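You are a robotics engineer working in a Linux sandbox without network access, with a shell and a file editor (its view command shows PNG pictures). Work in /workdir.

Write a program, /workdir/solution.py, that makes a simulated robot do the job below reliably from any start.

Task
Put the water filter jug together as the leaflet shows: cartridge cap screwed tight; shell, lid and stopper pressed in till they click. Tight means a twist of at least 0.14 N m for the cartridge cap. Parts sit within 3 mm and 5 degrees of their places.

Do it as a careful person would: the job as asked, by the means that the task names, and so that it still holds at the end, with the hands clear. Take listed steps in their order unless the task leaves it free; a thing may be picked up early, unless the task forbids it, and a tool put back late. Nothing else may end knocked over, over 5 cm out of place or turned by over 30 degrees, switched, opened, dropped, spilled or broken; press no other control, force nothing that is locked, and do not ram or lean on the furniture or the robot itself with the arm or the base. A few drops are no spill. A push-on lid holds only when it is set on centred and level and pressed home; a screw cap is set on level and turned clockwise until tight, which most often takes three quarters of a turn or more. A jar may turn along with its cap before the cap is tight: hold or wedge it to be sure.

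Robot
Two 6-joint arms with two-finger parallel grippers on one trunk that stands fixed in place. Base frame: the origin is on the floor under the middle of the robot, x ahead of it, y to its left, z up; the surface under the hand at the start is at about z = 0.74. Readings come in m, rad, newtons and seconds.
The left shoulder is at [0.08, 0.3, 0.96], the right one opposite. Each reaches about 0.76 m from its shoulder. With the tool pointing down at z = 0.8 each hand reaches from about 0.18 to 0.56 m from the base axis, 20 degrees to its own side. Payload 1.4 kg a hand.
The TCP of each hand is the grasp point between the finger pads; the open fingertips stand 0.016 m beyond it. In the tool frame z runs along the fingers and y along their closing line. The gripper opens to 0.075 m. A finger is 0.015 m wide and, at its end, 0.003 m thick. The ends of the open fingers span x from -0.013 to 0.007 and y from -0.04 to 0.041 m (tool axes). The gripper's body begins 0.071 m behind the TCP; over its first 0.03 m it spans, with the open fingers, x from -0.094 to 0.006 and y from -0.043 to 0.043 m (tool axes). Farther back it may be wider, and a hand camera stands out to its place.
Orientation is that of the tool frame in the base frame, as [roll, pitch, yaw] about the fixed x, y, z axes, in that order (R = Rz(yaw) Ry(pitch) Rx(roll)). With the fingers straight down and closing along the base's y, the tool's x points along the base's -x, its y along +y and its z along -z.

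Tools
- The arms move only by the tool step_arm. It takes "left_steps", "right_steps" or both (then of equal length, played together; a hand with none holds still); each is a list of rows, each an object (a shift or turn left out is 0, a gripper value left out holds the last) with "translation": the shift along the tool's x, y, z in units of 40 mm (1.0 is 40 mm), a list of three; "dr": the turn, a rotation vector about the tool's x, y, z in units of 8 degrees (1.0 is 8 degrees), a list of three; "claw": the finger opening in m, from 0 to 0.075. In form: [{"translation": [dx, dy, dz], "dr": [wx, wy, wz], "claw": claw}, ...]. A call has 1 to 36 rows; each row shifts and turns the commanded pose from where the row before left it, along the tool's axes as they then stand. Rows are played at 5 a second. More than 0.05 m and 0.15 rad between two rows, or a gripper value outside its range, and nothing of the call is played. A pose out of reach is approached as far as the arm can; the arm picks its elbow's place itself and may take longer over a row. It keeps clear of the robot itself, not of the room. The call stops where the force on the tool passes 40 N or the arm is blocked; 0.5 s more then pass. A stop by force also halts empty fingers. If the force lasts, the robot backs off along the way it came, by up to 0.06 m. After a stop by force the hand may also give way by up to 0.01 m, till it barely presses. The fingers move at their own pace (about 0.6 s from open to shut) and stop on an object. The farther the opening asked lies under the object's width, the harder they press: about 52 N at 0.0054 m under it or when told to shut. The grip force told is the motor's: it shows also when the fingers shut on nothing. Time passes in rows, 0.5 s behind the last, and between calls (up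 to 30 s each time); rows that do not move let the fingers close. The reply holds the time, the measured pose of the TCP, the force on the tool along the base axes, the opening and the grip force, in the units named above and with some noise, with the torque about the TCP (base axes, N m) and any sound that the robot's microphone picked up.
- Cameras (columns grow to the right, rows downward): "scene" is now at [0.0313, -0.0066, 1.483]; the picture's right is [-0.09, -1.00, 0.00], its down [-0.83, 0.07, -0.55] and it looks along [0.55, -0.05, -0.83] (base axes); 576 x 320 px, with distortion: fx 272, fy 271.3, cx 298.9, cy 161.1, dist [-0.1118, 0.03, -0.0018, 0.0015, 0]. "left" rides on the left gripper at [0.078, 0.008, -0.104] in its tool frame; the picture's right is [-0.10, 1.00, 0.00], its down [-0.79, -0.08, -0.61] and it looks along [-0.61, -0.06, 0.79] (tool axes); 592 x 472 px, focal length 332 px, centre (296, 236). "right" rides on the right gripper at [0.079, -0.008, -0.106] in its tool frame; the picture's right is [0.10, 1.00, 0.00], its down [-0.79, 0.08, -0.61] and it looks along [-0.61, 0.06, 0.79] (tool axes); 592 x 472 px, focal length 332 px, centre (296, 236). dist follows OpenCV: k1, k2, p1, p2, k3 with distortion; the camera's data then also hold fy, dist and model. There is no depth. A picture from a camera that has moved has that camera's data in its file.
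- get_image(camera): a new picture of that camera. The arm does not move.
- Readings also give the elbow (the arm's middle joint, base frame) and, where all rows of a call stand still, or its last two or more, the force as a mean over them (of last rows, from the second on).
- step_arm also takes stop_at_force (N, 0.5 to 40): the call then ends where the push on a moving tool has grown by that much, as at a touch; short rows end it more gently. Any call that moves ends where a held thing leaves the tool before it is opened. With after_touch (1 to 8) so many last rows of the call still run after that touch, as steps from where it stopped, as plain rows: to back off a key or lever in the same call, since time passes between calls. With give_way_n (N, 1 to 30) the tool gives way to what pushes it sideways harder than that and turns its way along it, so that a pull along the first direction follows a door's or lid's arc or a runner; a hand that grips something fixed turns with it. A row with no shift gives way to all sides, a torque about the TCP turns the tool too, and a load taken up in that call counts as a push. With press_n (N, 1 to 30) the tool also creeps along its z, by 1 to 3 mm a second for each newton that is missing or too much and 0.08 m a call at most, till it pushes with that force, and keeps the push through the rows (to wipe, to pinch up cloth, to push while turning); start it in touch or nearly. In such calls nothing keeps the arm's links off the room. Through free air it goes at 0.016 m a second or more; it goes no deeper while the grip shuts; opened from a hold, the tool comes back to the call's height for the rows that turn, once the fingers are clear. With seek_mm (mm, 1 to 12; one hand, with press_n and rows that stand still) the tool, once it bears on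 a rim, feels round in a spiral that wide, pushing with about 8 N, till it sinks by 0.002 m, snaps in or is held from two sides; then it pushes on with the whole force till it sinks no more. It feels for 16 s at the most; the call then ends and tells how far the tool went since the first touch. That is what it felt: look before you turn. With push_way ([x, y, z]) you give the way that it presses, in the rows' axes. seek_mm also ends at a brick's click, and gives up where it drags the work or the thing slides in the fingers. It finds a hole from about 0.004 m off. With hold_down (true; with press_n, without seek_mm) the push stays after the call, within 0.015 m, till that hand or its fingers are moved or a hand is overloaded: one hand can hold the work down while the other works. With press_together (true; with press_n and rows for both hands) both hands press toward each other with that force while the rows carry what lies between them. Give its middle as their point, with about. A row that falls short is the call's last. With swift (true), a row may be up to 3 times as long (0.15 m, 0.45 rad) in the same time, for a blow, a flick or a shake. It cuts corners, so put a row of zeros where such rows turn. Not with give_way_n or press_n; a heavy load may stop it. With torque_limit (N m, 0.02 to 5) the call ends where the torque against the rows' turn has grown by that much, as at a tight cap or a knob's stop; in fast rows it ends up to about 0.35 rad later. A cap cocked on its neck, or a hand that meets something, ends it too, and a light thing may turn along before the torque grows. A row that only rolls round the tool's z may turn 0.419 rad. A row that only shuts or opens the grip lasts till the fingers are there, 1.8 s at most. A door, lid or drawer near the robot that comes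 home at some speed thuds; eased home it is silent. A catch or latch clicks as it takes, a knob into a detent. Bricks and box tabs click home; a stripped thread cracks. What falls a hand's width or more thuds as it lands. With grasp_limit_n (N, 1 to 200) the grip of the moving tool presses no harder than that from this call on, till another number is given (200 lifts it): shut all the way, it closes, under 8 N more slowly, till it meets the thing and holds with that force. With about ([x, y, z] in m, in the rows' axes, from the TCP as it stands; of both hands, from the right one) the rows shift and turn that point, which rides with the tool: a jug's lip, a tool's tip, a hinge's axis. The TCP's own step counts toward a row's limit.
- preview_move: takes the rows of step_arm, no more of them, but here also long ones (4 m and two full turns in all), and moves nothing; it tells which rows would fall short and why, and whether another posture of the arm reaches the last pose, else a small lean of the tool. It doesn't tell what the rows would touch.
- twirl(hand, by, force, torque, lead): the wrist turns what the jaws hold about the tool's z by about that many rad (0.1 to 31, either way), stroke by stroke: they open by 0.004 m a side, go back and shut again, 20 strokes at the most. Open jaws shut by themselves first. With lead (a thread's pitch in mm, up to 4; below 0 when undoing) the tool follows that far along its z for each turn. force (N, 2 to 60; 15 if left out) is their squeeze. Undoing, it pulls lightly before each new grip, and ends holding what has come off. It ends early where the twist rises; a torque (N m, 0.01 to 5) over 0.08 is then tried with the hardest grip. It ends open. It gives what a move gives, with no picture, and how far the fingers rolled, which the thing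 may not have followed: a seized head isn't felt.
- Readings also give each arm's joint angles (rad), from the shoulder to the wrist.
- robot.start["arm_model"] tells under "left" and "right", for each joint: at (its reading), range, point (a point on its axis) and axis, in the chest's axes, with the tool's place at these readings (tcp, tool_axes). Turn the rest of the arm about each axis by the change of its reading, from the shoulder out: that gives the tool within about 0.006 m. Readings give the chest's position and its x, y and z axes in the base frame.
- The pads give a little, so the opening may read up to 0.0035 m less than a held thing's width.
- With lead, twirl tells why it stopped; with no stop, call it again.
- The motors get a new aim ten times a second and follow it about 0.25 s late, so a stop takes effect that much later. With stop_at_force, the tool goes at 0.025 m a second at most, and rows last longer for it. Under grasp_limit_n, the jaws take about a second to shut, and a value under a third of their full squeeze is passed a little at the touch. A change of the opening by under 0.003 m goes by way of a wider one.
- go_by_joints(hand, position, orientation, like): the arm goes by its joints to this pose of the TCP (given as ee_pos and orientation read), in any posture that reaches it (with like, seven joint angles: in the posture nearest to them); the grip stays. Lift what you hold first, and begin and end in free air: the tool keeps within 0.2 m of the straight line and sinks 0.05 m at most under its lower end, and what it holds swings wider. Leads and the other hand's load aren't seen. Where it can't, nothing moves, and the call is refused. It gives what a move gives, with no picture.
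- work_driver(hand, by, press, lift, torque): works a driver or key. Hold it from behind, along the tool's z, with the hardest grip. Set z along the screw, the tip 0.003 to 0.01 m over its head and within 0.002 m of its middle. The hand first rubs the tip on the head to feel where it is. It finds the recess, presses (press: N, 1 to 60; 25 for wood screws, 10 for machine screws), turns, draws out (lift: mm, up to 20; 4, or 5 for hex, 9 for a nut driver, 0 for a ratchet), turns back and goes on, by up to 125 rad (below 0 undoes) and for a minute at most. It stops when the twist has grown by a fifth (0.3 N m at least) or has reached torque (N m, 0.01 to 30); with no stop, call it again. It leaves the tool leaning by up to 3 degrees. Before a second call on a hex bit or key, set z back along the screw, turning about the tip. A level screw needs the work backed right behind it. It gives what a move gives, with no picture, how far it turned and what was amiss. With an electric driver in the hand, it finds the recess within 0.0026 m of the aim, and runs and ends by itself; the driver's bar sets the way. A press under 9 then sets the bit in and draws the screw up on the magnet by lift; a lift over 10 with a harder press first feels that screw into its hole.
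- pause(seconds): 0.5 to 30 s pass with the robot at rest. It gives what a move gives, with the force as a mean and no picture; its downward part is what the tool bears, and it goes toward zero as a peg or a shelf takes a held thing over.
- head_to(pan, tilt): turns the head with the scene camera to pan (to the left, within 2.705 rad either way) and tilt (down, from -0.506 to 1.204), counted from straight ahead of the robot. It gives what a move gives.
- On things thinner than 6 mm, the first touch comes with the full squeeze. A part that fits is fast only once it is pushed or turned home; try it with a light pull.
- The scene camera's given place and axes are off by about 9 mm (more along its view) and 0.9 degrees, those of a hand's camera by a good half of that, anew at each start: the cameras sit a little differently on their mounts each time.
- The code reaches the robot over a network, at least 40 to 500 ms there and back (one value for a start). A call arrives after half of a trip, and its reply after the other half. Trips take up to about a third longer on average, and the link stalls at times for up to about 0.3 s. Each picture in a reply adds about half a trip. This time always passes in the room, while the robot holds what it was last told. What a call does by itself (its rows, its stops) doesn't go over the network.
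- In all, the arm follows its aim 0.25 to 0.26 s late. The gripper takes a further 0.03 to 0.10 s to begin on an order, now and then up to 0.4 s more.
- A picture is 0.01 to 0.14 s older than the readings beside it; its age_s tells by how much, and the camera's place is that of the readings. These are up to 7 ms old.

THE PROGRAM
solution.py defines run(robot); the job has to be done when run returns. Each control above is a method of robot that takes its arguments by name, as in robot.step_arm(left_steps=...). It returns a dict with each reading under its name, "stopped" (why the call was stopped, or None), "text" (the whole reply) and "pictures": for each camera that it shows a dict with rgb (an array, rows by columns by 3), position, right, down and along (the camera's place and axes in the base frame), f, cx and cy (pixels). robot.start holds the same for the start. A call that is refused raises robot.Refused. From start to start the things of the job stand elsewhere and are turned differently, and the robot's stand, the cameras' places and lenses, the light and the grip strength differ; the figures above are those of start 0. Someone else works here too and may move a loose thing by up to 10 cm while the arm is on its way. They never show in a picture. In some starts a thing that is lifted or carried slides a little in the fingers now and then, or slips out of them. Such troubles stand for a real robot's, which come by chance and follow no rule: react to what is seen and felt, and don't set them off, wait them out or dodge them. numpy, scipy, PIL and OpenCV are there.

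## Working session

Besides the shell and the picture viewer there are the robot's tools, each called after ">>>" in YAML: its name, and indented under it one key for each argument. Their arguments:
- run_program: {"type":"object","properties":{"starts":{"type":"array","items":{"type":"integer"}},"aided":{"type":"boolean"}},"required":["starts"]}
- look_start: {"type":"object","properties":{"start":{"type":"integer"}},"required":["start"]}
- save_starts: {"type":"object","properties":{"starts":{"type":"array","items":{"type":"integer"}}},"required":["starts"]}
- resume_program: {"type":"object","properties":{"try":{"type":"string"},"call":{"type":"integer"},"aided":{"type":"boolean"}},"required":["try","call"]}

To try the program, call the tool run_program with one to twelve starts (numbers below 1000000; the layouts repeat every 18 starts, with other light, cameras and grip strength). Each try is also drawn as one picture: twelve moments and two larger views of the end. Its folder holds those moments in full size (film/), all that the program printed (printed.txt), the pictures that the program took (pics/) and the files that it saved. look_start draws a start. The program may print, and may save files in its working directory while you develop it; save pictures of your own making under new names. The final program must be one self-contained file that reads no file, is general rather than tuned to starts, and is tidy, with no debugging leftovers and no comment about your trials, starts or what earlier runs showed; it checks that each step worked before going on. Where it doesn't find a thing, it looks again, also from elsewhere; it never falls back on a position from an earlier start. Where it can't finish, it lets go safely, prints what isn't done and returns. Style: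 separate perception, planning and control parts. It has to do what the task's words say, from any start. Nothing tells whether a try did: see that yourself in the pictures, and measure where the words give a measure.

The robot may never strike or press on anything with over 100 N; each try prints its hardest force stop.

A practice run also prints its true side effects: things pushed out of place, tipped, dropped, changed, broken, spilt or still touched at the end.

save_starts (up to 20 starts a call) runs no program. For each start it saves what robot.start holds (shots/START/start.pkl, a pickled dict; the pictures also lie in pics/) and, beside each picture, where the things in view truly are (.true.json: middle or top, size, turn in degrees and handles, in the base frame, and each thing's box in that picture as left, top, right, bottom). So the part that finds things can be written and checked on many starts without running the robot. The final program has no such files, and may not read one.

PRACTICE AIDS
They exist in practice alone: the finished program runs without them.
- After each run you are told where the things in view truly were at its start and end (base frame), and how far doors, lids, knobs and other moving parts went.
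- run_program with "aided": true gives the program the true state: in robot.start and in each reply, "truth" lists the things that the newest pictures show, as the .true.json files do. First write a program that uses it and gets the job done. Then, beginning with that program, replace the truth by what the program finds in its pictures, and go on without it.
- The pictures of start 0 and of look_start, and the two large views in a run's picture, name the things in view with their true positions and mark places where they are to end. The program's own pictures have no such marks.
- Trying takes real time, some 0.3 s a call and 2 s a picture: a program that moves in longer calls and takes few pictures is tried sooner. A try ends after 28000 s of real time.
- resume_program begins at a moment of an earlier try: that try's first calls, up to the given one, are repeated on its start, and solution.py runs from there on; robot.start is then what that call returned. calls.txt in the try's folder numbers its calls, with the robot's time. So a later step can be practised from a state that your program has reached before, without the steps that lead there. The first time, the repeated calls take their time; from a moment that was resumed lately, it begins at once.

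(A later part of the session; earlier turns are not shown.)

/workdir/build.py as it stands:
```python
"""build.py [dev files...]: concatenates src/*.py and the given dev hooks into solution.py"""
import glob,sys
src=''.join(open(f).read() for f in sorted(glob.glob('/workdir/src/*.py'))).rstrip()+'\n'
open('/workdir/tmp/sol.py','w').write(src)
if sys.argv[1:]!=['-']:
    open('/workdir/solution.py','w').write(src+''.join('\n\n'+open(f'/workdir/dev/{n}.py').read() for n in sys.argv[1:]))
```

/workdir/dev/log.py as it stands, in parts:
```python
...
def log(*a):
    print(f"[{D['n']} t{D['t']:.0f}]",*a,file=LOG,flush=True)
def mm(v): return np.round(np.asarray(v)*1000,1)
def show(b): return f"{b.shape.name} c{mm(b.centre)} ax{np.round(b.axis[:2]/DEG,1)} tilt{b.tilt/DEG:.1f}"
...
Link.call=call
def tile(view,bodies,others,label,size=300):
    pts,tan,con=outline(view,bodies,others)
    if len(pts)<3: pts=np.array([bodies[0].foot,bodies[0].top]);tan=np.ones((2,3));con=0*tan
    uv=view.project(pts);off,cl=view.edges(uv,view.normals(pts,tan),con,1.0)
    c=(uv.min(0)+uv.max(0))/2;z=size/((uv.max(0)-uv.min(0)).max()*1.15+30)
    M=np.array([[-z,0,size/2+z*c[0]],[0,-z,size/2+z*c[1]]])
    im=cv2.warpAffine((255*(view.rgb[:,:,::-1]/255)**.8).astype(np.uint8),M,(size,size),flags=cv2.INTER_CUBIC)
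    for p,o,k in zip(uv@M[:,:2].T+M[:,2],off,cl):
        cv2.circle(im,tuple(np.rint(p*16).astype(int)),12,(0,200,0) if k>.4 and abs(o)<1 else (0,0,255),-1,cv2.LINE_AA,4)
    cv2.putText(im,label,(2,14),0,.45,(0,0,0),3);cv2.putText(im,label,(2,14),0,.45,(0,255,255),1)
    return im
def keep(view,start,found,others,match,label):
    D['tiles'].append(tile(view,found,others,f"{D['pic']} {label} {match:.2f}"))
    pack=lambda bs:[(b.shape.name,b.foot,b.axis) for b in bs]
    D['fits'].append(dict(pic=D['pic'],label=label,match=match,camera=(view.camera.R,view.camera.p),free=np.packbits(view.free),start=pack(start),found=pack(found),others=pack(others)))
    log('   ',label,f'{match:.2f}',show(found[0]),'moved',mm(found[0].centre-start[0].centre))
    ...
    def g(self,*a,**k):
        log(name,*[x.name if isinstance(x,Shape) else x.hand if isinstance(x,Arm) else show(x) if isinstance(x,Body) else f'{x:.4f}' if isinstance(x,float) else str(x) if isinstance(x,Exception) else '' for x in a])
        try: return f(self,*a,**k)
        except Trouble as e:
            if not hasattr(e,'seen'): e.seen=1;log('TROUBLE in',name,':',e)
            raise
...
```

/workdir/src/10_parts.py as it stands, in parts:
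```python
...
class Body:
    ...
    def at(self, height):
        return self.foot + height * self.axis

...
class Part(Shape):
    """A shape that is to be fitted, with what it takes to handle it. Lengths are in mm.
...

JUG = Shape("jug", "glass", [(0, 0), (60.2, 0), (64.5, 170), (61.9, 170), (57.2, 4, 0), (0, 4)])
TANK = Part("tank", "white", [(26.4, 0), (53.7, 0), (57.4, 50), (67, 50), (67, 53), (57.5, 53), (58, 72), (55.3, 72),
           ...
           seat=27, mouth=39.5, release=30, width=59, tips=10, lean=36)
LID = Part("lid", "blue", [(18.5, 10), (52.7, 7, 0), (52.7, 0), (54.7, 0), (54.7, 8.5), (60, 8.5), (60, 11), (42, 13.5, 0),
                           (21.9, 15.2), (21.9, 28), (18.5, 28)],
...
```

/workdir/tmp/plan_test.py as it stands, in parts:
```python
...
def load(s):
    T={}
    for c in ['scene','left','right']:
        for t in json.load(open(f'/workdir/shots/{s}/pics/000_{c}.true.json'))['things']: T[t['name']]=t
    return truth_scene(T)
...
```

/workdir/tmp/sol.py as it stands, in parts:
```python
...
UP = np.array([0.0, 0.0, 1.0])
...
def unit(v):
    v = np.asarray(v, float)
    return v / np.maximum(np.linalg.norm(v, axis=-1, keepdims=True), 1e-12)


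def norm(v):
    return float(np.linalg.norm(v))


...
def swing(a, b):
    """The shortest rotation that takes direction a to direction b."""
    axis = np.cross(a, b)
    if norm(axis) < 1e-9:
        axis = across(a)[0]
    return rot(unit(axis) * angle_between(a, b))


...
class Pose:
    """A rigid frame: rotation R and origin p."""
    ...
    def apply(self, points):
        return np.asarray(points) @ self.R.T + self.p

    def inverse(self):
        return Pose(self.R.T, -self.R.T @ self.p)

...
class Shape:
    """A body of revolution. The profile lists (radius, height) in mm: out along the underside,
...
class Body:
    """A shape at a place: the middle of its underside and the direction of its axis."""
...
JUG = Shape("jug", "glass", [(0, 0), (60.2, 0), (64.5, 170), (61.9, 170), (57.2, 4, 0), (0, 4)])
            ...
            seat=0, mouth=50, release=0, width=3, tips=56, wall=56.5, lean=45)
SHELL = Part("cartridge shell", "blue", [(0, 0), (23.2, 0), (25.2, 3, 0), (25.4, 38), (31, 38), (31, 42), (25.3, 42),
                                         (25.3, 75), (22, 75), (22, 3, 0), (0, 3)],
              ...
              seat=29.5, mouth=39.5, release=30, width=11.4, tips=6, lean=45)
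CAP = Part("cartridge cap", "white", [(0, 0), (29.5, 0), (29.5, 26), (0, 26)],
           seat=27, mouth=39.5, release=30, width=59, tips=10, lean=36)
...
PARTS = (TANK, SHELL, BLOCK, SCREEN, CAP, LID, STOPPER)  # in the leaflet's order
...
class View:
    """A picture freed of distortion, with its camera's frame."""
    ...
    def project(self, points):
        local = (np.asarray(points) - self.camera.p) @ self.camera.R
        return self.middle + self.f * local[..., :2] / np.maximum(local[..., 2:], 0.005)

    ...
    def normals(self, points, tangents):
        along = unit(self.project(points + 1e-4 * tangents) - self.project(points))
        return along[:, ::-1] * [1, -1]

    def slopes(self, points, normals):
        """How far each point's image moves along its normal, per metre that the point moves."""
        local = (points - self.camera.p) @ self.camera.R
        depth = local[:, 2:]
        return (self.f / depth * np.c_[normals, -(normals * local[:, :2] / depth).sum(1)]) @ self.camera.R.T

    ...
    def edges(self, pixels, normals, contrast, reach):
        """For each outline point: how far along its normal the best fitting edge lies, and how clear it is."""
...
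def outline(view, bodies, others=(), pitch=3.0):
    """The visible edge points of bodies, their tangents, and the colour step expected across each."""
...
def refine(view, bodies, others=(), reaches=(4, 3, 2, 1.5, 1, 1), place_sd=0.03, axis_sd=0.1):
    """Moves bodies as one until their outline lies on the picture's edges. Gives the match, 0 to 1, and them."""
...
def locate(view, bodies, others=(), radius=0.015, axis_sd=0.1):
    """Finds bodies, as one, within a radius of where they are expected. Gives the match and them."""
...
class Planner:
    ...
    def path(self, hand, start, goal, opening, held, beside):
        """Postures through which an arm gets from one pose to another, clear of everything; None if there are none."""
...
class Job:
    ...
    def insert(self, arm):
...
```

```bash
cd /workdir && ./mv_ 007_start3 194 212 | sed -E 's/F \[.*w/w/'; ./lg 007_start0 0 400 "insert|press|put_down|fetch|screw"; ./mv_ 007_start0 160 200 | sed -E 's/T \[.*w/w/'; head -5 runs/007_start0/calls.txt | cut -c1-200
```

```text
194 t210.5 r 4 p [389 -21.7 971.6] lag [0.3 1.7 1.9] [0.2 -0.3 -0 ] w41.1 dq [4 0 -5 0 -4 -3]
195 t211.5 r 2 p [389 -21.6 971.6] lag [0.7 3 3.3] [0.2 -0.3 -0 ] w41.1 dq [6 4 -15 6 -5 -4]
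196 t212.4 r 2 p [389.8 -19.3 974.8] lag [0.4 1.9 1.5] [-0 -0 -0.] w41.1 dq [4 5 -11 6 -3 -3]
197 t213.4 r 2 p [389.8 -19.3 974.7] lag [0.1 1.4 0.7] [-0 -0 -0.] w41.1 dq [3 3 -6 2 -2 -2]
198 t214.4 r 2 p [389.3 -19.7 974 ] lag [0.3 1.4 0.6] [-0 -0 -0.] w41.1 dq [3 3 -6 2 -2 -2]
200 t215.6 r 1 p [388.9 -20.2 970.6] lag [0.8 2 1.5] [0 -0.2 -0 ] w41.1 dq [3 5 -10 3 -3 -2]
201 t216.3 r 1 p [389.8 -19.3 969.6] lag [0.4 1.5 -0 ] [-0.1 0 -0 ] w41.1 dq [3 6 -8 3 -3 -2]
202 t217.1 r 1 p [389.7 -19.9 968.5] lag [0.4 1.8 -1.4] [-0.1 -0 -0.1] w41.1 dq [4 7 -4 -2 -5 -3]
203 t217.9 r 1 p [389.6 -20.2 965.8] lag [0.4 2.3 -1.2] [-0.1 -0.1 0 ] w41.1 dq [5 7 -3 -4 -4 -2]
204 t218.6 r 1 p [389.6 -19.3 963.6] lag [0.5 1.7 -1.5] [-0.1 -0 -0.1] w41.1 dq [4 7 -3 -3 -5 -3]
205 t219.4 r 1 p [389.8 -20.4 961 ] lag [0.3 2.5 -1.4] [-0.1 -0.1 0 ] w41.1 dq [6 7 -3 -5 -6 -3]
206 t220.2 r 1 p [390.2 -19.3 959.2] lag [-0.2 1.9 -2.1] [-0.1 -0.1 0 ] w41.1 dq [6 5 3 -8 -6 -3]
207 t220.9 r 1 p [388.7 -19.1 955.9] lag [1 1.5 -1.3] [-0 -0.2 -0.1] w41.1 dq [3 5 0 -8 -5 -2]
208 t221.7 r 1 p [390.1 -19.1 952.5] lag [0.3 1.2 -0.4] [-0 -0.2 0 ] w41.1 dq [3 2 1 -5 -4 -1]
209 t222.4 r 1 p [389.6 -18.4 949.3] lag [0.6 0.2 0.3] [0 -0.2 -0 ] w41.1 dq [0 0 0 -3 -2 1]
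210 t223.2 r 1 p [390.3 -19.4 947.1] lag [-0 0.5 -0 ] [0 -0.2 0 ] w41.1 dq [2 -1 2 -4 -2 0]
211 t224.0 r 1 p [389.8 -19.7 944.4] lag [0.1 0.7 0.2] [0 -0.2 0.2] w41.1 dq [2 0 0 -3 -1 2]
212 t224.8 r 1 p [390.1 -19.2 944 ] lag [-0.2 0.3 -1.9] [-0.1 -0.1 -0 ] w41.1 dq [2 1 6 -8 -3 0]
[14 t23] fetch tank
[28 t47] insert left
[95 t131] fetch shell
[108 t160] put_down right shell c[292.6 4 777.5] ax[0 0.] tilt0.0
[131 t208] insert left
[176 t272] press shell
[212 t319] fetch carbon block
[225 t345] insert right
[261 t395] fetch screen
[273 t414] insert right
[305 t461] fetch cap
[323 t498] insert left
[348 t534] screw left 
[349 t536] TROUBLE in screw : the robot refused a move: row 1 steps farther than a row can; nothing moved
 self.insert(self.fetch(part))
 File "solution.py", line 1283, in insert
 self.screw(arm, fix)
 File "solution.py", line 1315, in screw
160 t252.6 l 1 p [438.9 90.2 968.1] lag [-0.5 1.9 0.1] [-0 0.2 -0.2] F [-0.3 0 -0.3] w49.1 dq [4 -3 3 2 -5 -6]
161 t253.7 l 1 p [439.3 90.6 967 ] lag [-0.3 1.3 -1.3] [-0 0.2 -0.3] F [1.2 -1.1 0.3] w49.1 dq [3 -1 6 -2 -5 -7]
162 t254.8 l 1 p [439.6 90.3 964.2] lag [-0.3 1.1 -1 ] [-0 0.2 -0.3] F [-1.8 1.1 -0.4] w49.1 dq [3 -1 4 -1 -5 -7]
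163 t255.9 l 1 p [439.6 89.6 962.7] lag [-0.1 1.5 -2 ] [0 0.3 -0.3] F [-0.3 0.7 0.7] w49.1 dq [4 1 5 -2 -5 -7]
164 t257.0 l 1 p [439.1 89.2 960.1] lag [0.5 2.1 -1.9] [0 0.3 -0.2] F [2.2 -1.1 1.7] w49.1 dq [6 2 4 -1 -6 -8]
165 t258.1 l 1 p [439.5 90 957 ] lag [0.5 1.8 -1.3] [-0.1 0.2 -0.3] F [0 0.6 0.5] w49.1 dq [6 1 3 -1 -8 -10]
166 t259.3 l 1 p [439.7 88.8 955 ] lag [0.5 2.9 -1.8] [-0 0.3 -0.1] F [1.7 -0.7 1.4] w49.1 dq [8 1 5 -1 -8 -8]
167 t260.4 l 1 p [439.8 90.3 952.4] lag [0.4 2 -1.7] [0 0.3 -0.3] F [2.2 -1.1 0.9] w49.1 dq [6 2 3 0 -7 -9]
168 t261.5 l 1 p [439.3 90.2 949.3] lag [0.8 1.8 -1.1] [-0 0.2 -0.3] F [0 -0.5 0.7] w49.1 dq [6 2 1 0 -7 -10]
169 t262.7 l 1 p [439.8 89.7 947.4] lag [0.6 2.1 -1.7] [-0 0.2 -0.2] F [-0.2 -0.3 1 ] w49.1 dq [6 1 5 -3 -6 -8]
170 t263.9 l 1 p [440.7 89.8 944.9] lag [-0.2 2.1 -1.7] [-0 0.2 -0.3] F [0.3 0.2 0.1] w49.1 dq [6 -2 8 -4 -6 -9]
171 t265.1 l 1 p [440.1 90 942.4] lag [-0.1 1.9 -1.7] [-0 0.2 -0.2] F [0.3 0.3 0.5] w49.1 dq [5 -1 7 -4 -5 -7]
172 t266.2 l 1 p [440.1 90.3 939.6] lag [-0.2 1.6 -1.4] [-0 0.2 -0.3] F [-0.4 -0.7 0.2] w49.1 dq [4 -1 6 -3 -6 -8]
174 t268.7 l 2 p [440 90.2 939.5] lag [-0.1 1.7 -1.3] [-0 0.2 -0.3] F [-0.1 0.2 -0.1] w58.9 dq [5 -1 5 -2 -6 -8]
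175 t272.0 l 12 p [439.6 90.4 1055.9] lag [0.3 1.5 -1.7] [0.1 0.4 -0.2] F [-0.9 0.4 0.1] w58.9 dq [5 4 -1 5 -6 -7]
177 t274.5 l 4 p [441.5 82.6 995.9] lag [0.3 1.8 -3.2] [0.4 0.2 -0.2] F [0.3 -0.2 0.3] w42.9 dq [3 2 8 -3 1 -6]
179 t277.6 l 6 p [442.6 85.6 947.7] lag [-0.8 1.4 1.6] [-0.3 0 -0.4] F [5.1 -3.3 1.2] w42.9 dq [5 -8 7 0 -9 -9]
180 t279.0 l 2 p [441.8 86.6 946.9] lag [-0.6 1.3 3.5] [-0.4 0 -0.4] F [1 -0.9 0.4] w42.9 dq [5 -9 0 6 -10 -9]
181 t280.4 l 2 p [441.8 86.6 947.1] lag [-0.7 1.5 5 ] [-0.4 0 -0.4] F [2 -0.5 -0.4] w42.9 dq [5 -9 -5 11 -11 -10]
182 t281.7 l 2 p [441.4 87 947.3] lag [-0.3 1.4 6.3] [-0.5 -0.2 -0.4] F [0.1 -0.2 0.7] w42.9 dq [5 -12 -6 11 -9 -9]
183 t283.2 l 2 p [441.8 86.6 950.1] lag [-0.4 1.7 4.9] [-0.4 -0 -0.4] F [1.6 -0.1 0 ] w42.9 dq [6 -8 -6 12 -10 -10]
185 t285.3 l 1 p [443.5 86.4 945 ] lag [-0.9 1.9 -0.3] [-0.3 0.4 -0.4] F [4 -0.5 2 ] w42.9 dq [7 -4 7 1 -12 -10]
186 t286.6 l 2 p [442.3 87.6 942.2] lag [-0.4 2 2.2] [-0.5 0.1 -0.5] F [0.7 -0.3 0.4] w42.9 dq [8 -7 3 3 -14 -11]
187 t288.0 l 2 p [442.6 88.1 942.7] lag [-0.5 1.9 3.5] [-0.5 0.1 -0.5] F [-0.3 -0.3 -0.5] w42.9 dq [7 -8 -2 8 -14 -11]
188 t289.4 l 2 p [442.2 88.3 943.4] lag [-0.1 1.8 4.1] [-0.5 -0 -0.4] F [0.3 0 -0.5] w42.9 dq [7 -8 -4 8 -11 -11]
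189 t290.7 l 2 p [443.4 87.7 946.4] lag [-1 2.3 2 ] [-0.4 0.3 -0.5] F [0.9 -0.6 1.4] w42.9 dq [8 -7 2 6 -14 -11]
190 t292.0 l 2 p [442.8 88.4 944.8] lag [-1 1.9 2.4] [-0.5 0.2 -0.5] F [1.6 -1.6 0.9] w42.9 dq [7 -9 3 5 -13 -11]
191 t293.1 l 1 p [442.7 88.6 943.1] lag [-1 1.6 1.6] [-0.5 0.2 -0.5] F [0.7 -0.5 1.2] w42.9 dq [6 -8 6 2 -13 -10]
192 t294.2 l 1 p [441.6 87.4 940.5] lag [0 2.6 1.7] [-0.5 0.1 -0.3] F [1.5 -0.5 1.2] w42.9 dq [9 -7 4 1 -14 -11]
193 t295.4 l 1 p [443 89 939.4] lag [-0.8 1.4 0.3] [-0.4 0.3 -0.5] F [3.5 -1.8 1.7] w42.9 dq [6 -5 5 0 -13 -10]
194 t296.5 l 1 p [444.1 87.8 937.4] lag [-2.2 2.2 -0.2] [-0.2 0.5 -0.4] F [2.2 -1.3 2.3] w42.9 dq [6 -6 8 4 -12 -9]
195 t297.6 l 1 p [443.4 88.7 937.5] lag [-2.4 1.5 -2.8] [-0 0.9 -0.4] F [1.7 -1.7 3.3] w42.9 dq [4 2 6 5 -11 -8]
196 t298.7 l 1 p [443.3 87.2 937.5] lag [-2.9 2.8 -5.3] [0.2 1.1 -0.3] F [1.3 -0.6 2.4] w42.9 dq [5 3 13 2 -10 -8]
197 t299.9 l 1 p [442.9 87.4 936.5] lag [-3.1 3.3 -6.8] [0.1 1 -0.3] F [1 -0.6 4 ] w42.9 dq [6 1 22 -6 -10 -8]
198 t301.0 l 1 p [442.2 86.8 935.9] lag [-5.5 4.2 -10 ] [0.8 1.8 -0 ] F [-3.7 2.4 0.6] w42.9 dq [4 8 22 4 -4 -3]
199 t302.1 l 1 p [442 86.6 935.7] lag [-11.7 8.1 -19.9] [2 3.9 -0 ] F [2.5 -1.5 7 ] w42.9 dq [4 24 32 20 -3 -4]
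200 t303.3 l 1 p [442.5 87.7 934.8] lag [-18.9 10.9 -28.8] [3.4 5.9 -0.1] F [-3.3 2.4 7.3] w42.9 dq [0 40 39 39 2 -3]
1 1.3 s step_arm
2 1.7 s get_image
3 3.4 s step_arm
4 3.8 s get_image
5 8.2 s step_arm
```

```bash
cd /workdir && cat tmp/prof.py | head -40; cat runs/007_start3/pics/014_left.json; ls runs/007_start3/pics | head -20
```

```text
import pickle,time,sys
for f in ('src/00_geometry.py','dev/shapes0.py','dev/vis0.py'): exec(open(f).read())
np.set_printoptions(precision=1,suppress=True,linewidth=150)
P={
'tank':('white',lambda h,b,m,z1,z2,t,i,fl:[(h,0),(b,0),(m,z1),(67,z1),(67,z2),(m+(t-m)*(z2-z1)/(72-z1),z2),(t,72),(i,72),(b-3,fl,0),(h,fl)],[27,55.5,58.7,50,53,60,57,3]),
'lid':('blue',lambda p,z1,z2,z3,c,i,zi:[(i,zi),(p-2,zi-3,0),(p-2,0),(p,0),(p,z1),(60,z1),(60,z2),(42,z2*.4+z3*.6,0),(c,z3),(c,28),(i,28)],[55,9,11,17,21,18,12]),
'stopper':('white',lambda p,z1,z2,k,z3,k2,z4:[(0,0),(p,0),(p,z1),(22,z1),(21.8,z2),(k,z3),(k,27,0),(k2,z4),(0,z4)],[17,10,13,9,13,8.5,28.5]),
'screen':('white',lambda z1,k,k2,z4:[(0,0),(21,0),(21,z1),(k,z1),(k,18,0),(k2,z4),(0,z4)],[2,5.8,5.3,19.5]),
'cap':('white',lambda b,t:[(0,0),(b,0),(t,26),(0,26)],[29.5,29.3]),
'shell':('blue',lambda b,m,z1,z2,t,i,b0:[(0,0),(b0,0),(b,3,0),(m,z1),(31,z1),(31,z2),(t,z2),(t,75),(i,75),(i,3),(0,3)],[25,25.5,38,42,25.5,22.5,24]),
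'block':('black',lambda k,z:[(0,z),(k,z),(21,2,0),(21,60,0),(k,62-z),(0,62-z)],[20.5,.4]),
'jug':('glass',lambda b,i,fl:[(0,0),(b,0),(64.5,170),(i,170),(b-3,fl,0),(0,fl)],[60,61.5,4]),
}
res=pickle.load(open('tmp/fit0.pkl','rb'));SH={s:pickle.load(open(f'runs/004_start{s}/shots.pkl','rb')) for s in (0,18,36)}
TRUE={'jug':[.447,.096,.756],'tank':[.462,.239,.756]}
def fit_profile(name,col,fn,x,V,reaches=(3,3,2,2,2,1.5,1.5,1.5,1,1,1,1,1,1)):
    x=np.array(x,float);x0=x.copy();K=len(x)
    for reach in reaches:
        sh=Shape(name,col,fn(*x));D=np.array([(Shape(name,col,fn(*(x+.01*e))).corners-sh.corners)/.01 for e in np.eye(K)])
        A=np.eye(K)*.5;B=(x0-x)*.5;qs=[]
        for w in V:
            v=w[0];b=Body(sh,w[1],w[2]);m,q=refine(v,[b],reaches=(reach,reach),axis_sd=.05);b=b.moved(m);w[1],w[2]=b.foot,b.axis;qs.append(q)
            pts,tan,con=outline(v,[b]);n=v.normals(pts,tan);off,cl=v.edges(v.project(pts),n,con,reach);sl=v.slopes(pts,n)
            z=(pts-b.foot)@b.axis;rad=pts-b.foot-z[:,None]*b.axis;rz=np.c_[np.linalg.norm(rad,axis=1),z];rad=unit(rad)
            e=sh.ends-sh.corners;s=np.clip(((rz[:,None]-sh.corners)*e).sum(2)/(e*e).sum(1),0,1)
            k=np.linalg.norm(sh.corners+s[...,None]*e-rz[:,None],axis=2).argmin(1);s=s[np.arange(len(k)),k]
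            d=D[:,k]*(1-s)[:,None]+D[:,(k+1)%len(e)]*s[:,None]
            Jx=(d[...,0]*(sl*rad).sum(1)+d[...,1]*(sl@b.axis)).T;Jp=np.c_[sl,np.cross(pts-b.centre,sl)]
            W=cl/(1+(off/(.5*reach))**2)**1.5/4;J=np.c_[Jx,Jp];H=(J.T*W)@J;g=(J.T*W)@off
            Hi=np.linalg.inv(H[K:,K:]+np.eye(6)*400);A+=H[:K,:K]-H[:K,K:]@Hi@H[K:,:K];B+=g[:K]-H[:K,K:]@Hi@g[K:]
        x+=np.linalg.solve(A,B)
    print(name,np.round(np.array(qs)*100),[tuple(round(float(a),1) for a in c) for c in fn(*x)],np.sqrt(np.diag(np.linalg.inv(A))).round(2).tolist(),flush=True)
    return x
ims=[]
for name,(col,fn,x) in P.items():
    V=[]
    for s,i,n,foot,axis,q in res:
        if n!=name or i in(6,9,21) or (s==36 and n=='block'): continue
        _,h,c,r=SH[s][i];v=View(c);T=Pose(Rotation.from_euler('xyz',r[h+'_orientation']).as_matrix(),r[h+'_ee_pos'])
        for sg in (-1,1): v.cover(T.apply((FINGER+[0,r[h+'_grip_width']/2,0])*[1,sg,1]),14)
000_left.json
000_left.png
000_right.json
000_right.png
000_scene.json
000_scene.png
002_left.json
002_left.png
004_left.json
004_left.png
008_right.json
008_right.png
010_right.json
010_right.png
014_scene.json
014_scene.png
016_left.json
016_left.png
019_left.json
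019_left.pngcat: runs/007_start3/pics/014_left.json: No such file or directory
```

View /workdir/runs/007_start3/fits2.jpg

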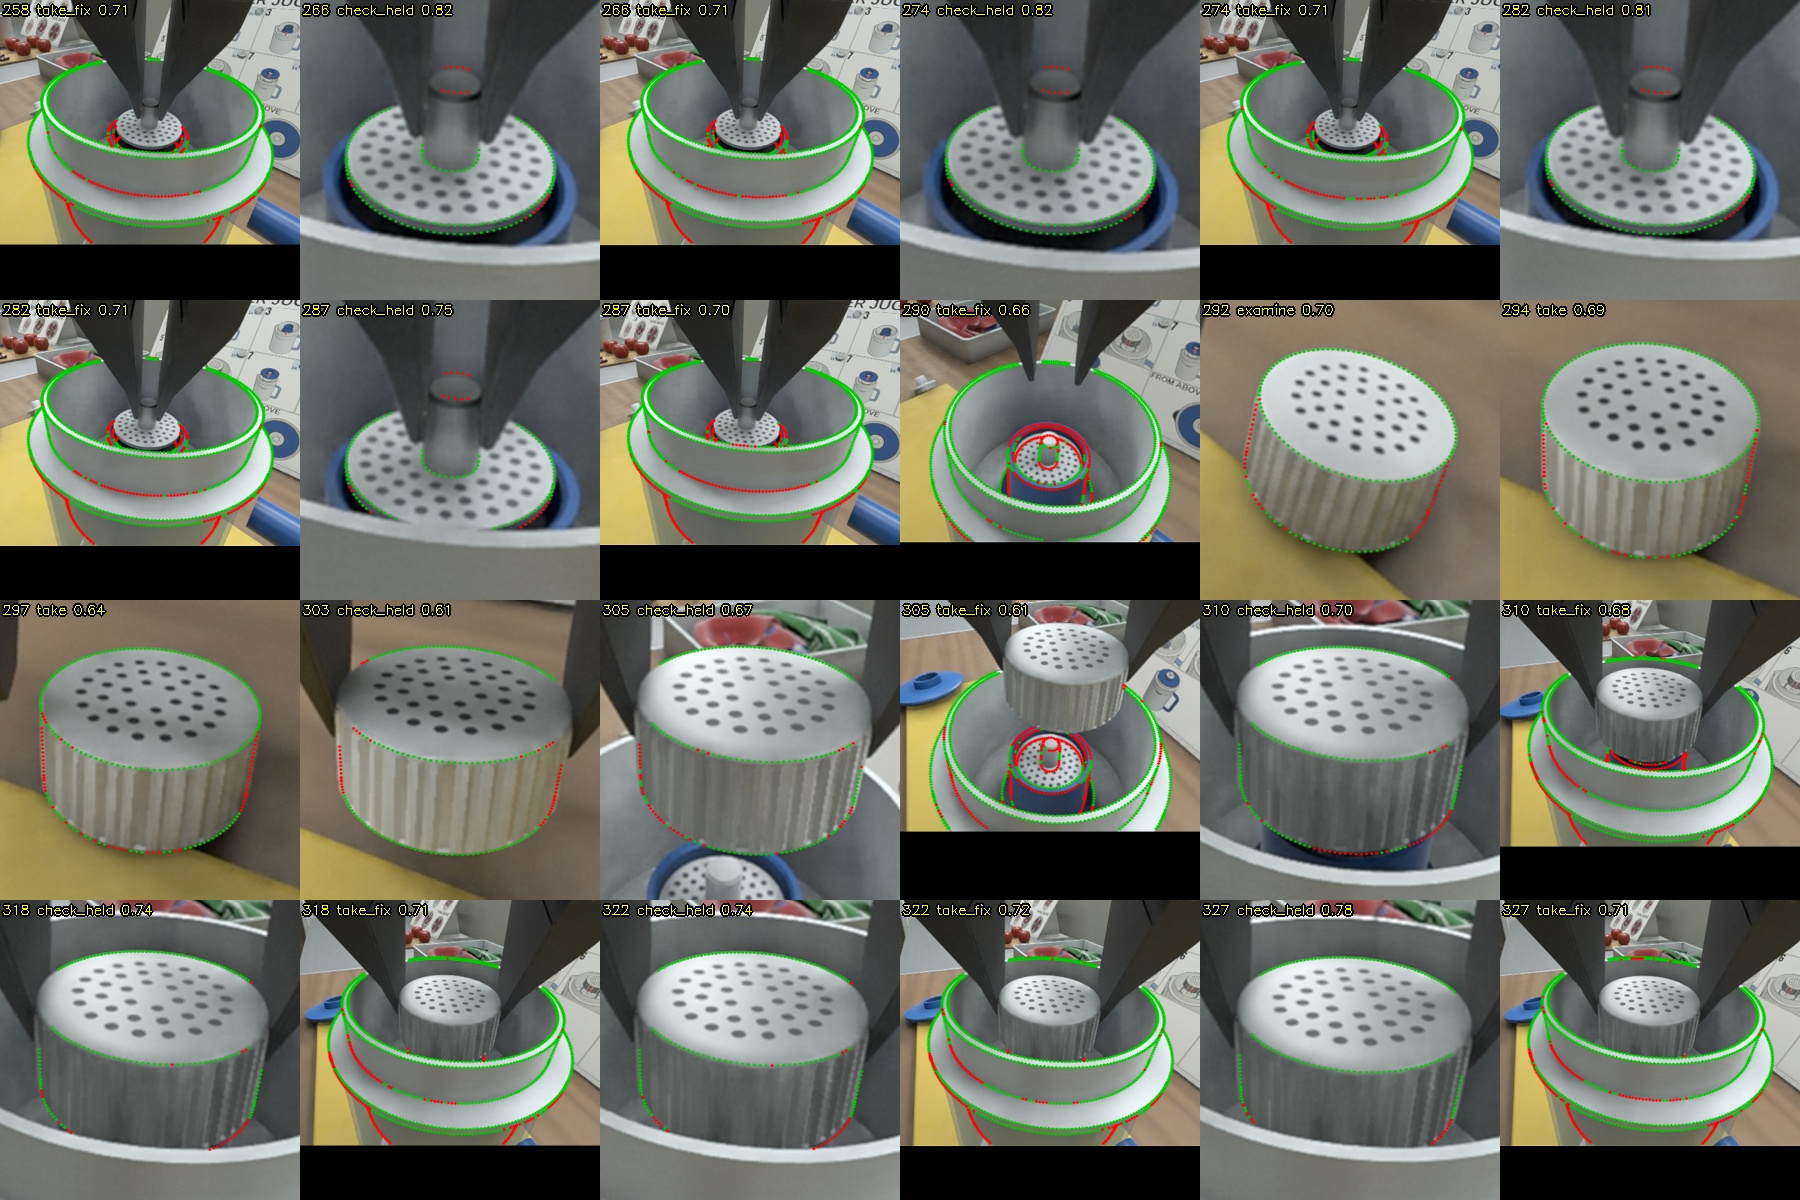

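```bash
cd /workdir && cat > tmp/off.py <<'EOF'
import sys,json,pickle,glob,time,os; sys.path.insert(0,'/workdir/tmp')
from sol import *
import sol
np.set_printoptions(precision=1,suppress=True,linewidth=170)
SH={s.name:s for s in (JUG,*PARTS)}
src=open('/workdir/dev/log.py').read(); exec(src[src.index('def tile'):src.index('def keep')]); exec(src[src.index('def mm'):src.index('_call=')])
def pics(run):
    calls=[int(l.split()[0]) for l in open(f'/workdir/runs/{run}/calls.txt') if 'get_image' in l]
    fs=sorted((f for f in glob.glob(f'/workdir/runs/{run}/pics/*.png') if '/000_' not in f),key=lambda f:int(os.path.basename(f).split('_')[0]))
    return dict(zip(calls[len(calls)-len(fs):],fs))
def picture(f):
    p=json.load(open(f[:-3]+'json'));p['rgb']=cv2.imread(f)[:,:,::-1];return p
def unpack(bs): return [Body(SH[n],f,a) for n,f,a in bs]
def fits(run,sel=lambda r:True):
    P=pics(run)
    for r in pickle.load(open(f'/workdir/runs/{run}/fits.pkl','rb')):
        r['name']=r['found'][0][0]
        if not sel(r): continue
        v=View(picture(P[r['pic']]),Pose(*r['camera']));v.free=np.unpackbits(r['free'])[:v.free.size].reshape(v.free.shape)
        for k in ('start','found','others'): r[k]=unpack(r[k])
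        yield v,r
def grid(ims,c):
    ims=ims+[ims[0]*0]*(-len(ims)%c); return np.vstack([np.hstack(ims[i:i+c]) for i in range(0,len(ims),c)])
EOF
cat > tmp/prof.py <<'EOF'
from off import *
P={
'tank':(lambda h,b,m,z1,z2,t,i,fl,u,z0:[(h,z0),(b,z0),(m,z1),(67,z1),(67,z2),(u,z2),(t,72),(i,72),(b-2.5,fl,0),(h,fl)],[26.4,52,56.5,50,53,58,55.3,3,57.5,1]),
'lid':(lambda p,z1,z2,z3,c,i,zi:[(i,zi),(p-2,zi-3,0),(p-2,0),(p,0),(p,z1),(60,z1),(60,z2),(42,z2*.4+z3*.6,0),(c,z3),(c,28),(i,28)],[54.7,8.5,11,15.2,21.9,18.5,10]),
'stopper':(lambda p,z1,z2,k,z3,k2,z4:[(0,0),(p,0),(p,z1),(22,z1),(21.8,z2),(k,z3),(k,27,0),(k2,z4),(0,z4)],[16.5,9.8,12.3,8.8,12.7,8.3,28.6]),
'screen':(lambda z1,k,k2,z4,r:[(0,0),(21,0),(r,z1),(k,z1),(k,18,0),(k2,z4),(0,z4)],[2,5.8,5.3,19.5,21]),
'cartridge cap':(lambda b,t,m:[(0,0),(b,0),(29.3,1.5,0),(29.3,24.5,0),(t,m),(0,m)],[29,29,26]),
'cartridge shell':(lambda b,m,z1,z2,t,i,b0,t2,z0:[(0,z0),(b0,z0),(b,3,0),(m,z1),(31,z1),(31,z2),(t,z2),(t2,75),(i,75),(i,3,0),(0,3)],[24.5,25,38,42,25.3,22,23.5,25.3,0]),
'carbon block':(lambda k,z:[(0,z),(k,z),(21,2,0),(21,60,0),(k,62-z),(0,62-z)],[20.5,.4]),
'jug':(lambda b,i,fl,t:[(0,0),(b,0),(t,170),(i,170),(b-3,fl,0),(0,fl)],[60,61.5,4,64.5]),
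}
def fit_profile(name,fn,x,V,reaches=(4,4,3,3,2,2,2,1.5,1.5,1.5,1,1,1,1)):
    x=np.array(x,float);x0=x.copy();K=len(x);col=SH[name].colour
    for reach in reaches:
        sh=Shape(name,col,fn(*x));D=np.array([(Shape(name,col,fn(*(x+.01*e))).corners-sh.corners)/.01 for e in np.eye(K)])
        A=np.eye(K)*.5;B=(x0-x)*.5;qs=[]
        for w in V:
            v=w[0];q,(b,)=refine(v,[Body(sh,w[1].foot,w[1].axis)],w[2],reaches=(reach,reach),axis_sd=.05);w[1]=b;qs.append(q)
            pts,tan,con=outline(v,[b],w[2]);n=v.normals(pts,tan);off,cl=v.edges(v.project(pts),n,con,reach);sl=v.slopes(pts,n)
            z=(pts-b.foot)@b.axis;rad=pts-b.foot-z[:,None]*b.axis;rz=np.c_[np.linalg.norm(rad,axis=1),z];rad=unit(rad)
            e=sh.ends-sh.corners;s=np.clip(((rz[:,None]-sh.corners)*e).sum(2)/(e*e).sum(1),0,1)
            k=np.linalg.norm(sh.corners+s[...,None]*e-rz[:,None],axis=2).argmin(1);s=s[np.arange(len(k)),k]
            d=D[:,k]*(1-s)[:,None]+D[:,(k+1)%len(e)]*s[:,None]
            Jx=(d[...,0]*(sl*rad).sum(1)+d[...,1]*(sl@b.axis)).T;Jp=np.c_[sl,np.cross(pts-b.centre,sl)]
            W=cl/(1+(off/(.5*reach))**2)**1.5/4;J=np.c_[Jx,Jp];H=(J.T*W)@J;g=(J.T*W)@off
            Hi=np.linalg.inv(H[K:,K:]+np.eye(6)*400);A+=H[:K,:K]-H[:K,K:]@Hi@H[K:,:K];B+=g[:K]-H[:K,K:]@Hi@g[K:]
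        x+=np.linalg.solve(A,B)
    print(name,np.round(np.array(qs)*100).astype(int),'\n  ',[tuple(round(float(a),1) for a in c) for c in fn(*x)],flush=True)
runs=sys.argv[2:];ims=[]
for name,(fn,x) in P.items():
    if name.split()[-1] not in sys.argv[1].split(','): continue
    V=[]
    for run in runs:
        last=None
        for v,r in fits(run,lambda r:r['name']==name and r['match']>.45):
            rel=v.camera.inverse().apply(r['found'][0].foot)
            if last is not None and norm(rel-last)<.012: continue
            last=rel;V.append([v,r['found'][0],r['others']+r['found'][1:]])
    V=V[::1+len(V)//30]
    fit_profile(name,fn,x,V)
    ims+=[tile(v,[b],o,name) for v,b,o in V[::max(1,len(V)//3)][:3]]
cv2.imwrite('/workdir/tmp/a.png',grid(ims,6))
EOF
export OMP_NUM_THREADS=1 OPENBLAS_NUM_THREADS=1; cd tmp; time python prof.py tank,shell,screen,cap,block,jug 007_start3 007_start0 007_start10 007_start13
```

```text
tank [79 82 86 77 90 75 84 57 86 85 79 78 82 76 86 77 80 58 78 70 73 80 78 83 82] 
   [(26.4, 4.0), (55.0, 4.0), (58.2, 50.0), (67.0, 50.0), (67.0, 53.1), (57.5, 53.1), (58.0, 72.0), (55.3, 72.0), (52.5, 3.0, 0.0), (26.4, 3.0)]
screen [69 62 69 83 69 65 73] 
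   [(0.0, 0.0), (21.0, 0.0), (22.0, 1.2), (6.0, 1.2), (6.0, 18.0, 0.0), (5.6, 18.8), (0.0, 18.8)]
cartridge cap [75 81 79 78 72 78 76 75] 
   [(0.0, 0.0), (29.2, 0.0), (29.3, 1.5, 0.0), (29.3, 24.5, 0.0), (28.7, 24.2), (0.0, 24.2)]
cartridge shell [75 71 63 50 69 66 62 53 62 65 61 57 72] 
   [(0.0, 0.6), (24.2, 0.6), (25.5, 3.0, 0.0), (25.3, 37.8), (31.0, 37.8), (31.0, 41.8), (25.3, 41.8), (25.4, 75.0), (22.7, 75.0), (22.7, 3.0, 0.0), (0.0, 3.0)]
carbon block [90 84 75 79 80 78 76 78] 
   [(0.0, 1.0), (20.9, 1.0), (21.0, 2.0, 0.0), (21.0, 60.0, 0.0), (20.9, 61.0), (0.0, 61.0)]
jug [54 68 46 45 55] 
   [(0.0, 0.0), (60.8, 0.0), (65.0, 170.0), (62.3, 170.0), (57.8, 4.0, 0.0), (0.0, 4.0)]
real	0m19.608s
user	0m18.410s
sys	0m0.812s
```

```bash
cd /workdir/tmp && python - <<'EOF'
s=open('prof.py').read()
s=s.replace("lambda h,b,m,z1,z2,t,i,fl,u,z0:[(h,z0),(b,z0),(m,z1)","lambda h,b,m,z1,z2,t,i,fl,u,z0,zb:[(h,zb),(51,zb,0),(b,z0),(m,z1)").replace("[26.4,52,56.5,50,53,58,55.3,3,57.5,1]","[26.4,55,58.2,50,53,58,55.3,3,57.5,4,0]")
s=s.replace("[(0,0),(21,0),(r,z1),(k,z1),(k,18,0),(k2,z4),(0,z4)],[2,5.8,5.3,19.5,21]","[(0,0),(r,0),(21,z1),(k,z1),(k,16,0),(k2,z4),(0,z4)],[1.5,5.8,5.3,18.2,20.5]")
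s=s.replace("[(0,0),(b,0),(29.3,1.5,0),(29.3,24.5,0),(t,m),(0,m)],[29,29,26]","[(0,0),(b,0),(29.3,1.5,0),(29.3,m-1.5,0),(t,m),(0,m)],[29,28.7,24.5]")
open('prof.py','w').write(s)
EOF
export OMP_NUM_THREADS=1 OPENBLAS_NUM_THREADS=1; python prof.py tank,shell,screen,cap 007_start3 007_start0 007_start10 007_start13
```

```text
tank [82 83 86 76 90 75 84 57 87 85 81 79 82 76 86 77 80 58 78 70 73 80 78 85 83] 
   [(26.2, 2.8), (51.0, 2.8, 0.0), (55.1, 4.2), (58.3, 50.0), (67.0, 50.0), (67.0, 53.1), (57.5, 53.1), (58.0, 72.0), (55.3, 72.0), (52.6, 2.8, 0.0), (26.2, 2.8)]
screen [73 64 72 83 72 67 86] 
   [(0.0, 0.0), (20.9, 0.0), (21.0, 0.2), (5.7, 0.2), (5.7, 16.0, 0.0), (5.3, 16.9), (0.0, 16.9)]
cartridge cap [75 81 80 77 73 78 77 73] 
   [(0.0, 0.0), (29.2, 0.0), (29.3, 1.5, 0.0), (29.3, 22.6, 0.0), (28.7, 24.1), (0.0, 24.1)]
cartridge shell [75 71 63 50 69 66 62 53 62 65 61 57 72] 
   [(0.0, 0.6), (24.2, 0.6), (25.5, 3.0, 0.0), (25.3, 37.8), (31.0, 37.8), (31.0, 41.8), (25.3, 41.8), (25.4, 75.0), (22.7, 75.0), (22.7, 3.0, 0.0), (0.0, 3.0)]
```

View /workdir/tmp/a.png

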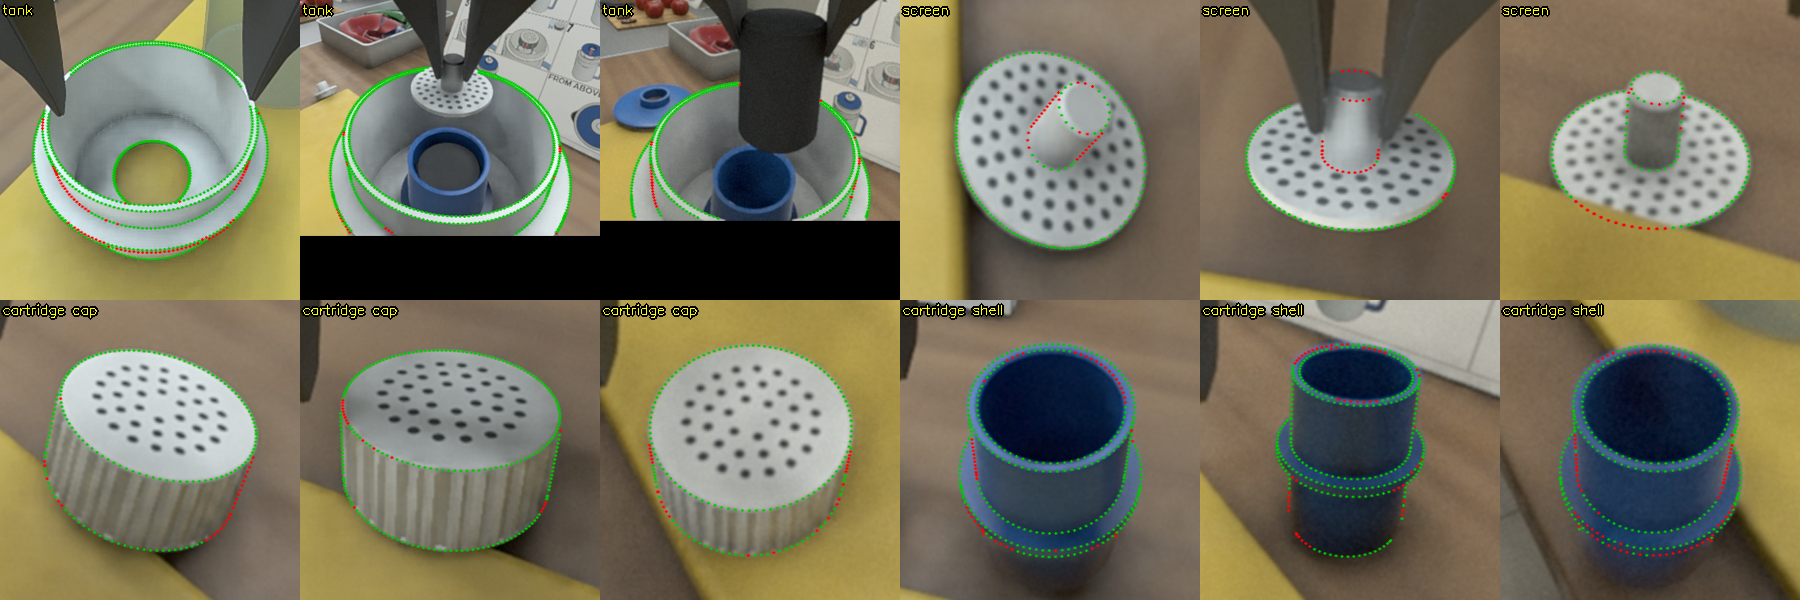

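```bash
cd /workdir && python - <<'EOF'
p='src/10_parts.py'; s=open(p).read()
a=s.index('JUG = Shape'); b=s.index('LID = Part')
s=s[:a]+'''JUG = Shape("jug", "glass", [(0, 0), (60.6, 0), (64.8, 170), (62.1, 170), (57.6, 4, 0), (0, 4)])
TANK = Part("tank", "white", [(26.3, 2.2, 0), (50, 0, 0), (55.1, 4.2), (58.3, 50), (67, 50), (67, 53), (57.5, 53), (58, 72),
                              (55.3, 72), (52.6, 4.5, 0), (26.3, 3)],
            seat=0, mouth=50, release=0, width=3, tips=56, wall=56.5, lean=45)
SHELL = Part("cartridge shell", "blue", [(0, 0), (24.2, 0.6), (25.4, 3, 0), (25.3, 37.8), (31, 37.8), (31, 41.8), (25.3, 41.8),
                                         (25.4, 75), (22.6, 75), (22.6, 3, 0), (0, 3)],
             seat=-34.5, mouth=4, release=-24, width=50.6, tips=57, lean=38, rests=(0, 81), press=44)
BLOCK = Part("carbon block", "black", [(0, 0), (20.9, 1), (21, 2, 0), (21, 60, 0), (20.9, 61), (0, 62)],
             seat=-30.5, mouth=41, release=-1, width=42, tips=44, lean=45, rests=(0, 90))
SCREEN = Part("screen", "white", [(0, 0), (19, 0, 0), (21, 1.8), (21, 3.8), (5.7, 3.8), (5.7, 19, 0), (5.3, 20), (0, 20)],
              seat=31.5, mouth=41, release=33, width=11.4, tips=8, lean=45)
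CAP = Part("cartridge cap", "white", [(0, 22), (26, 22, 0), (26, 0), (29.2, 0), (29.3, 23, 0), (28.7, 24.3), (0, 26)],
           seat=30, mouth=41, release=33, width=59, tips=10, lean=36)
'''+s[b:]
open(p,'w').write(s)
EOF
python build.py - ; cd tmp; cat > t.py <<'EOF'
from off import *
ims=[]
for run in ('007_start3','007_start0','007_start10','007_start13'):
    for v,r in fits(run,lambda r:r['label']=='find_jug'):
        m,f=locate(v,r['start'],r['others'],.035,.05);print(run,round(m,2),mm(f[0].top),show(f[0]));ims.append(tile(v,f,r['others'],run,450))
cv2.imwrite('a.png',grid(ims,4))
for run in ('007_start3','007_start0'):
    for v,r in fits(run,lambda r:r['label']=='take_fix' and len(r['found'])>1 and not r['others']):
        m,(tank,)=refine(v,r['found'][:1],r['found'][1:],(2,1,1));txt=f"{r['pic']} tank {m:.2f}"
        for b in r['found'][1:]:
            p=b.shape;oth=[tank]+[Body(o.shape,tank.at(o.shape.seat),tank.axis) for o in r['found'][1:] if o is not b]
            m,(f,)=locate(v,[Body(p,tank.at(p.seat),tank.axis)],oth,.004,.003)
            txt+=f" | {p.name} {m:.2f} {mm(swing(tank.axis,UP)@(f.foot-tank.foot))}"
            m,(f,)=refine(v,[Body(p,tank.at(p.seat),tank.axis)],oth,place_sd=np.array([2e-5,2e-5,.01]),axis_sd=.001)
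            txt+=f" z-only {m:.2f} {mm(tank.axis@(f.foot-tank.foot))}"
        print(txt)
EOF
python t.py
```

```text
007_start3 0.54 [395.  -17.5 931. ] jug c[397.3 -19.  846. ] ax[-1.6  1. ] tilt1.8
007_start0 0.47 [443.7  83.5 928.9] jug c[444.7  80.7 844. ] ax[-0.7  1.9] tilt2.1
007_start10 0.41 [397.   30.3 932.3] jug c[399.2  30.2 847.3] ax[-1.5  0. ] tilt1.5
007_start13 0.55 [395.8 -60.6 924.6] jug c[396.3 -62.3 839.6] ax[-0.3  1.1] tilt1.2
134 tank 0.89 | cartridge shell 0.46 [ -0.   -0.2 -34.2] z-only 0.45 -34.3
136 tank 0.85 | cartridge shell 0.52 [ -0.3  -0.5 -32. ] z-only 0.49 -33.4
141 tank 0.75 | cartridge shell 0.55 [ -0.6  -0.7 -32. ] z-only 0.48 -33.2
168 tank 0.85 | cartridge shell 0.51 [ -0.2  -0.3 -33.1] z-only 0.48 -34.1
222 tank 0.88 | cartridge shell 0.56 [ -0.2  -0.3 -33.2] z-only 0.54 -33.6 | carbon block 0.24 [  0.6  -0.8 -25.7] z-only 0.18 -25.8
290 tank 0.85 | cartridge shell 0.51 [  0.9   0.5 -35.8] z-only 0.50 -34.1 | carbon block 0.00 [ -0.    0.  -30.5] z-only 0.00 -30.5 | screen 0.77 [-1.8 -0.9 33.5] z-only 0.68 31.8
176 tank 0.85 | cartridge shell 0.58 [ -0.7   0.8 -31.7] z-only 0.54 -33.8
178 tank 0.82 | cartridge shell 0.52 [ -0.9   0.9 -31.2] z-only 0.45 -33.5
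184 tank 0.76 | cartridge shell 0.70 [ -1.2   1.  -31.5] z-only 0.55 -33.2
212 tank 0.82 | cartridge shell 0.54 [ -0.7   0.6 -32.6] z-only 0.51 -34.2
261 tank 0.85 | cartridge shell 0.47 [  1.    0.9 -36.7] z-only 0.48 -35.4 | carbon block 0.00 [  0.8   3.3 -24.2] z-only 0.19 -24.2
305 tank 0.77 | cartridge shell 0.53 [ -0.6  -0.6 -33.1] z-only 0.52 -34.2 | carbon block 0.00 [  0.    0.  -30.5] z-only 0.00 -30.5 | screen 0.71 [-0.2 -0.5 33.4] z-only 0.60 32.8
```

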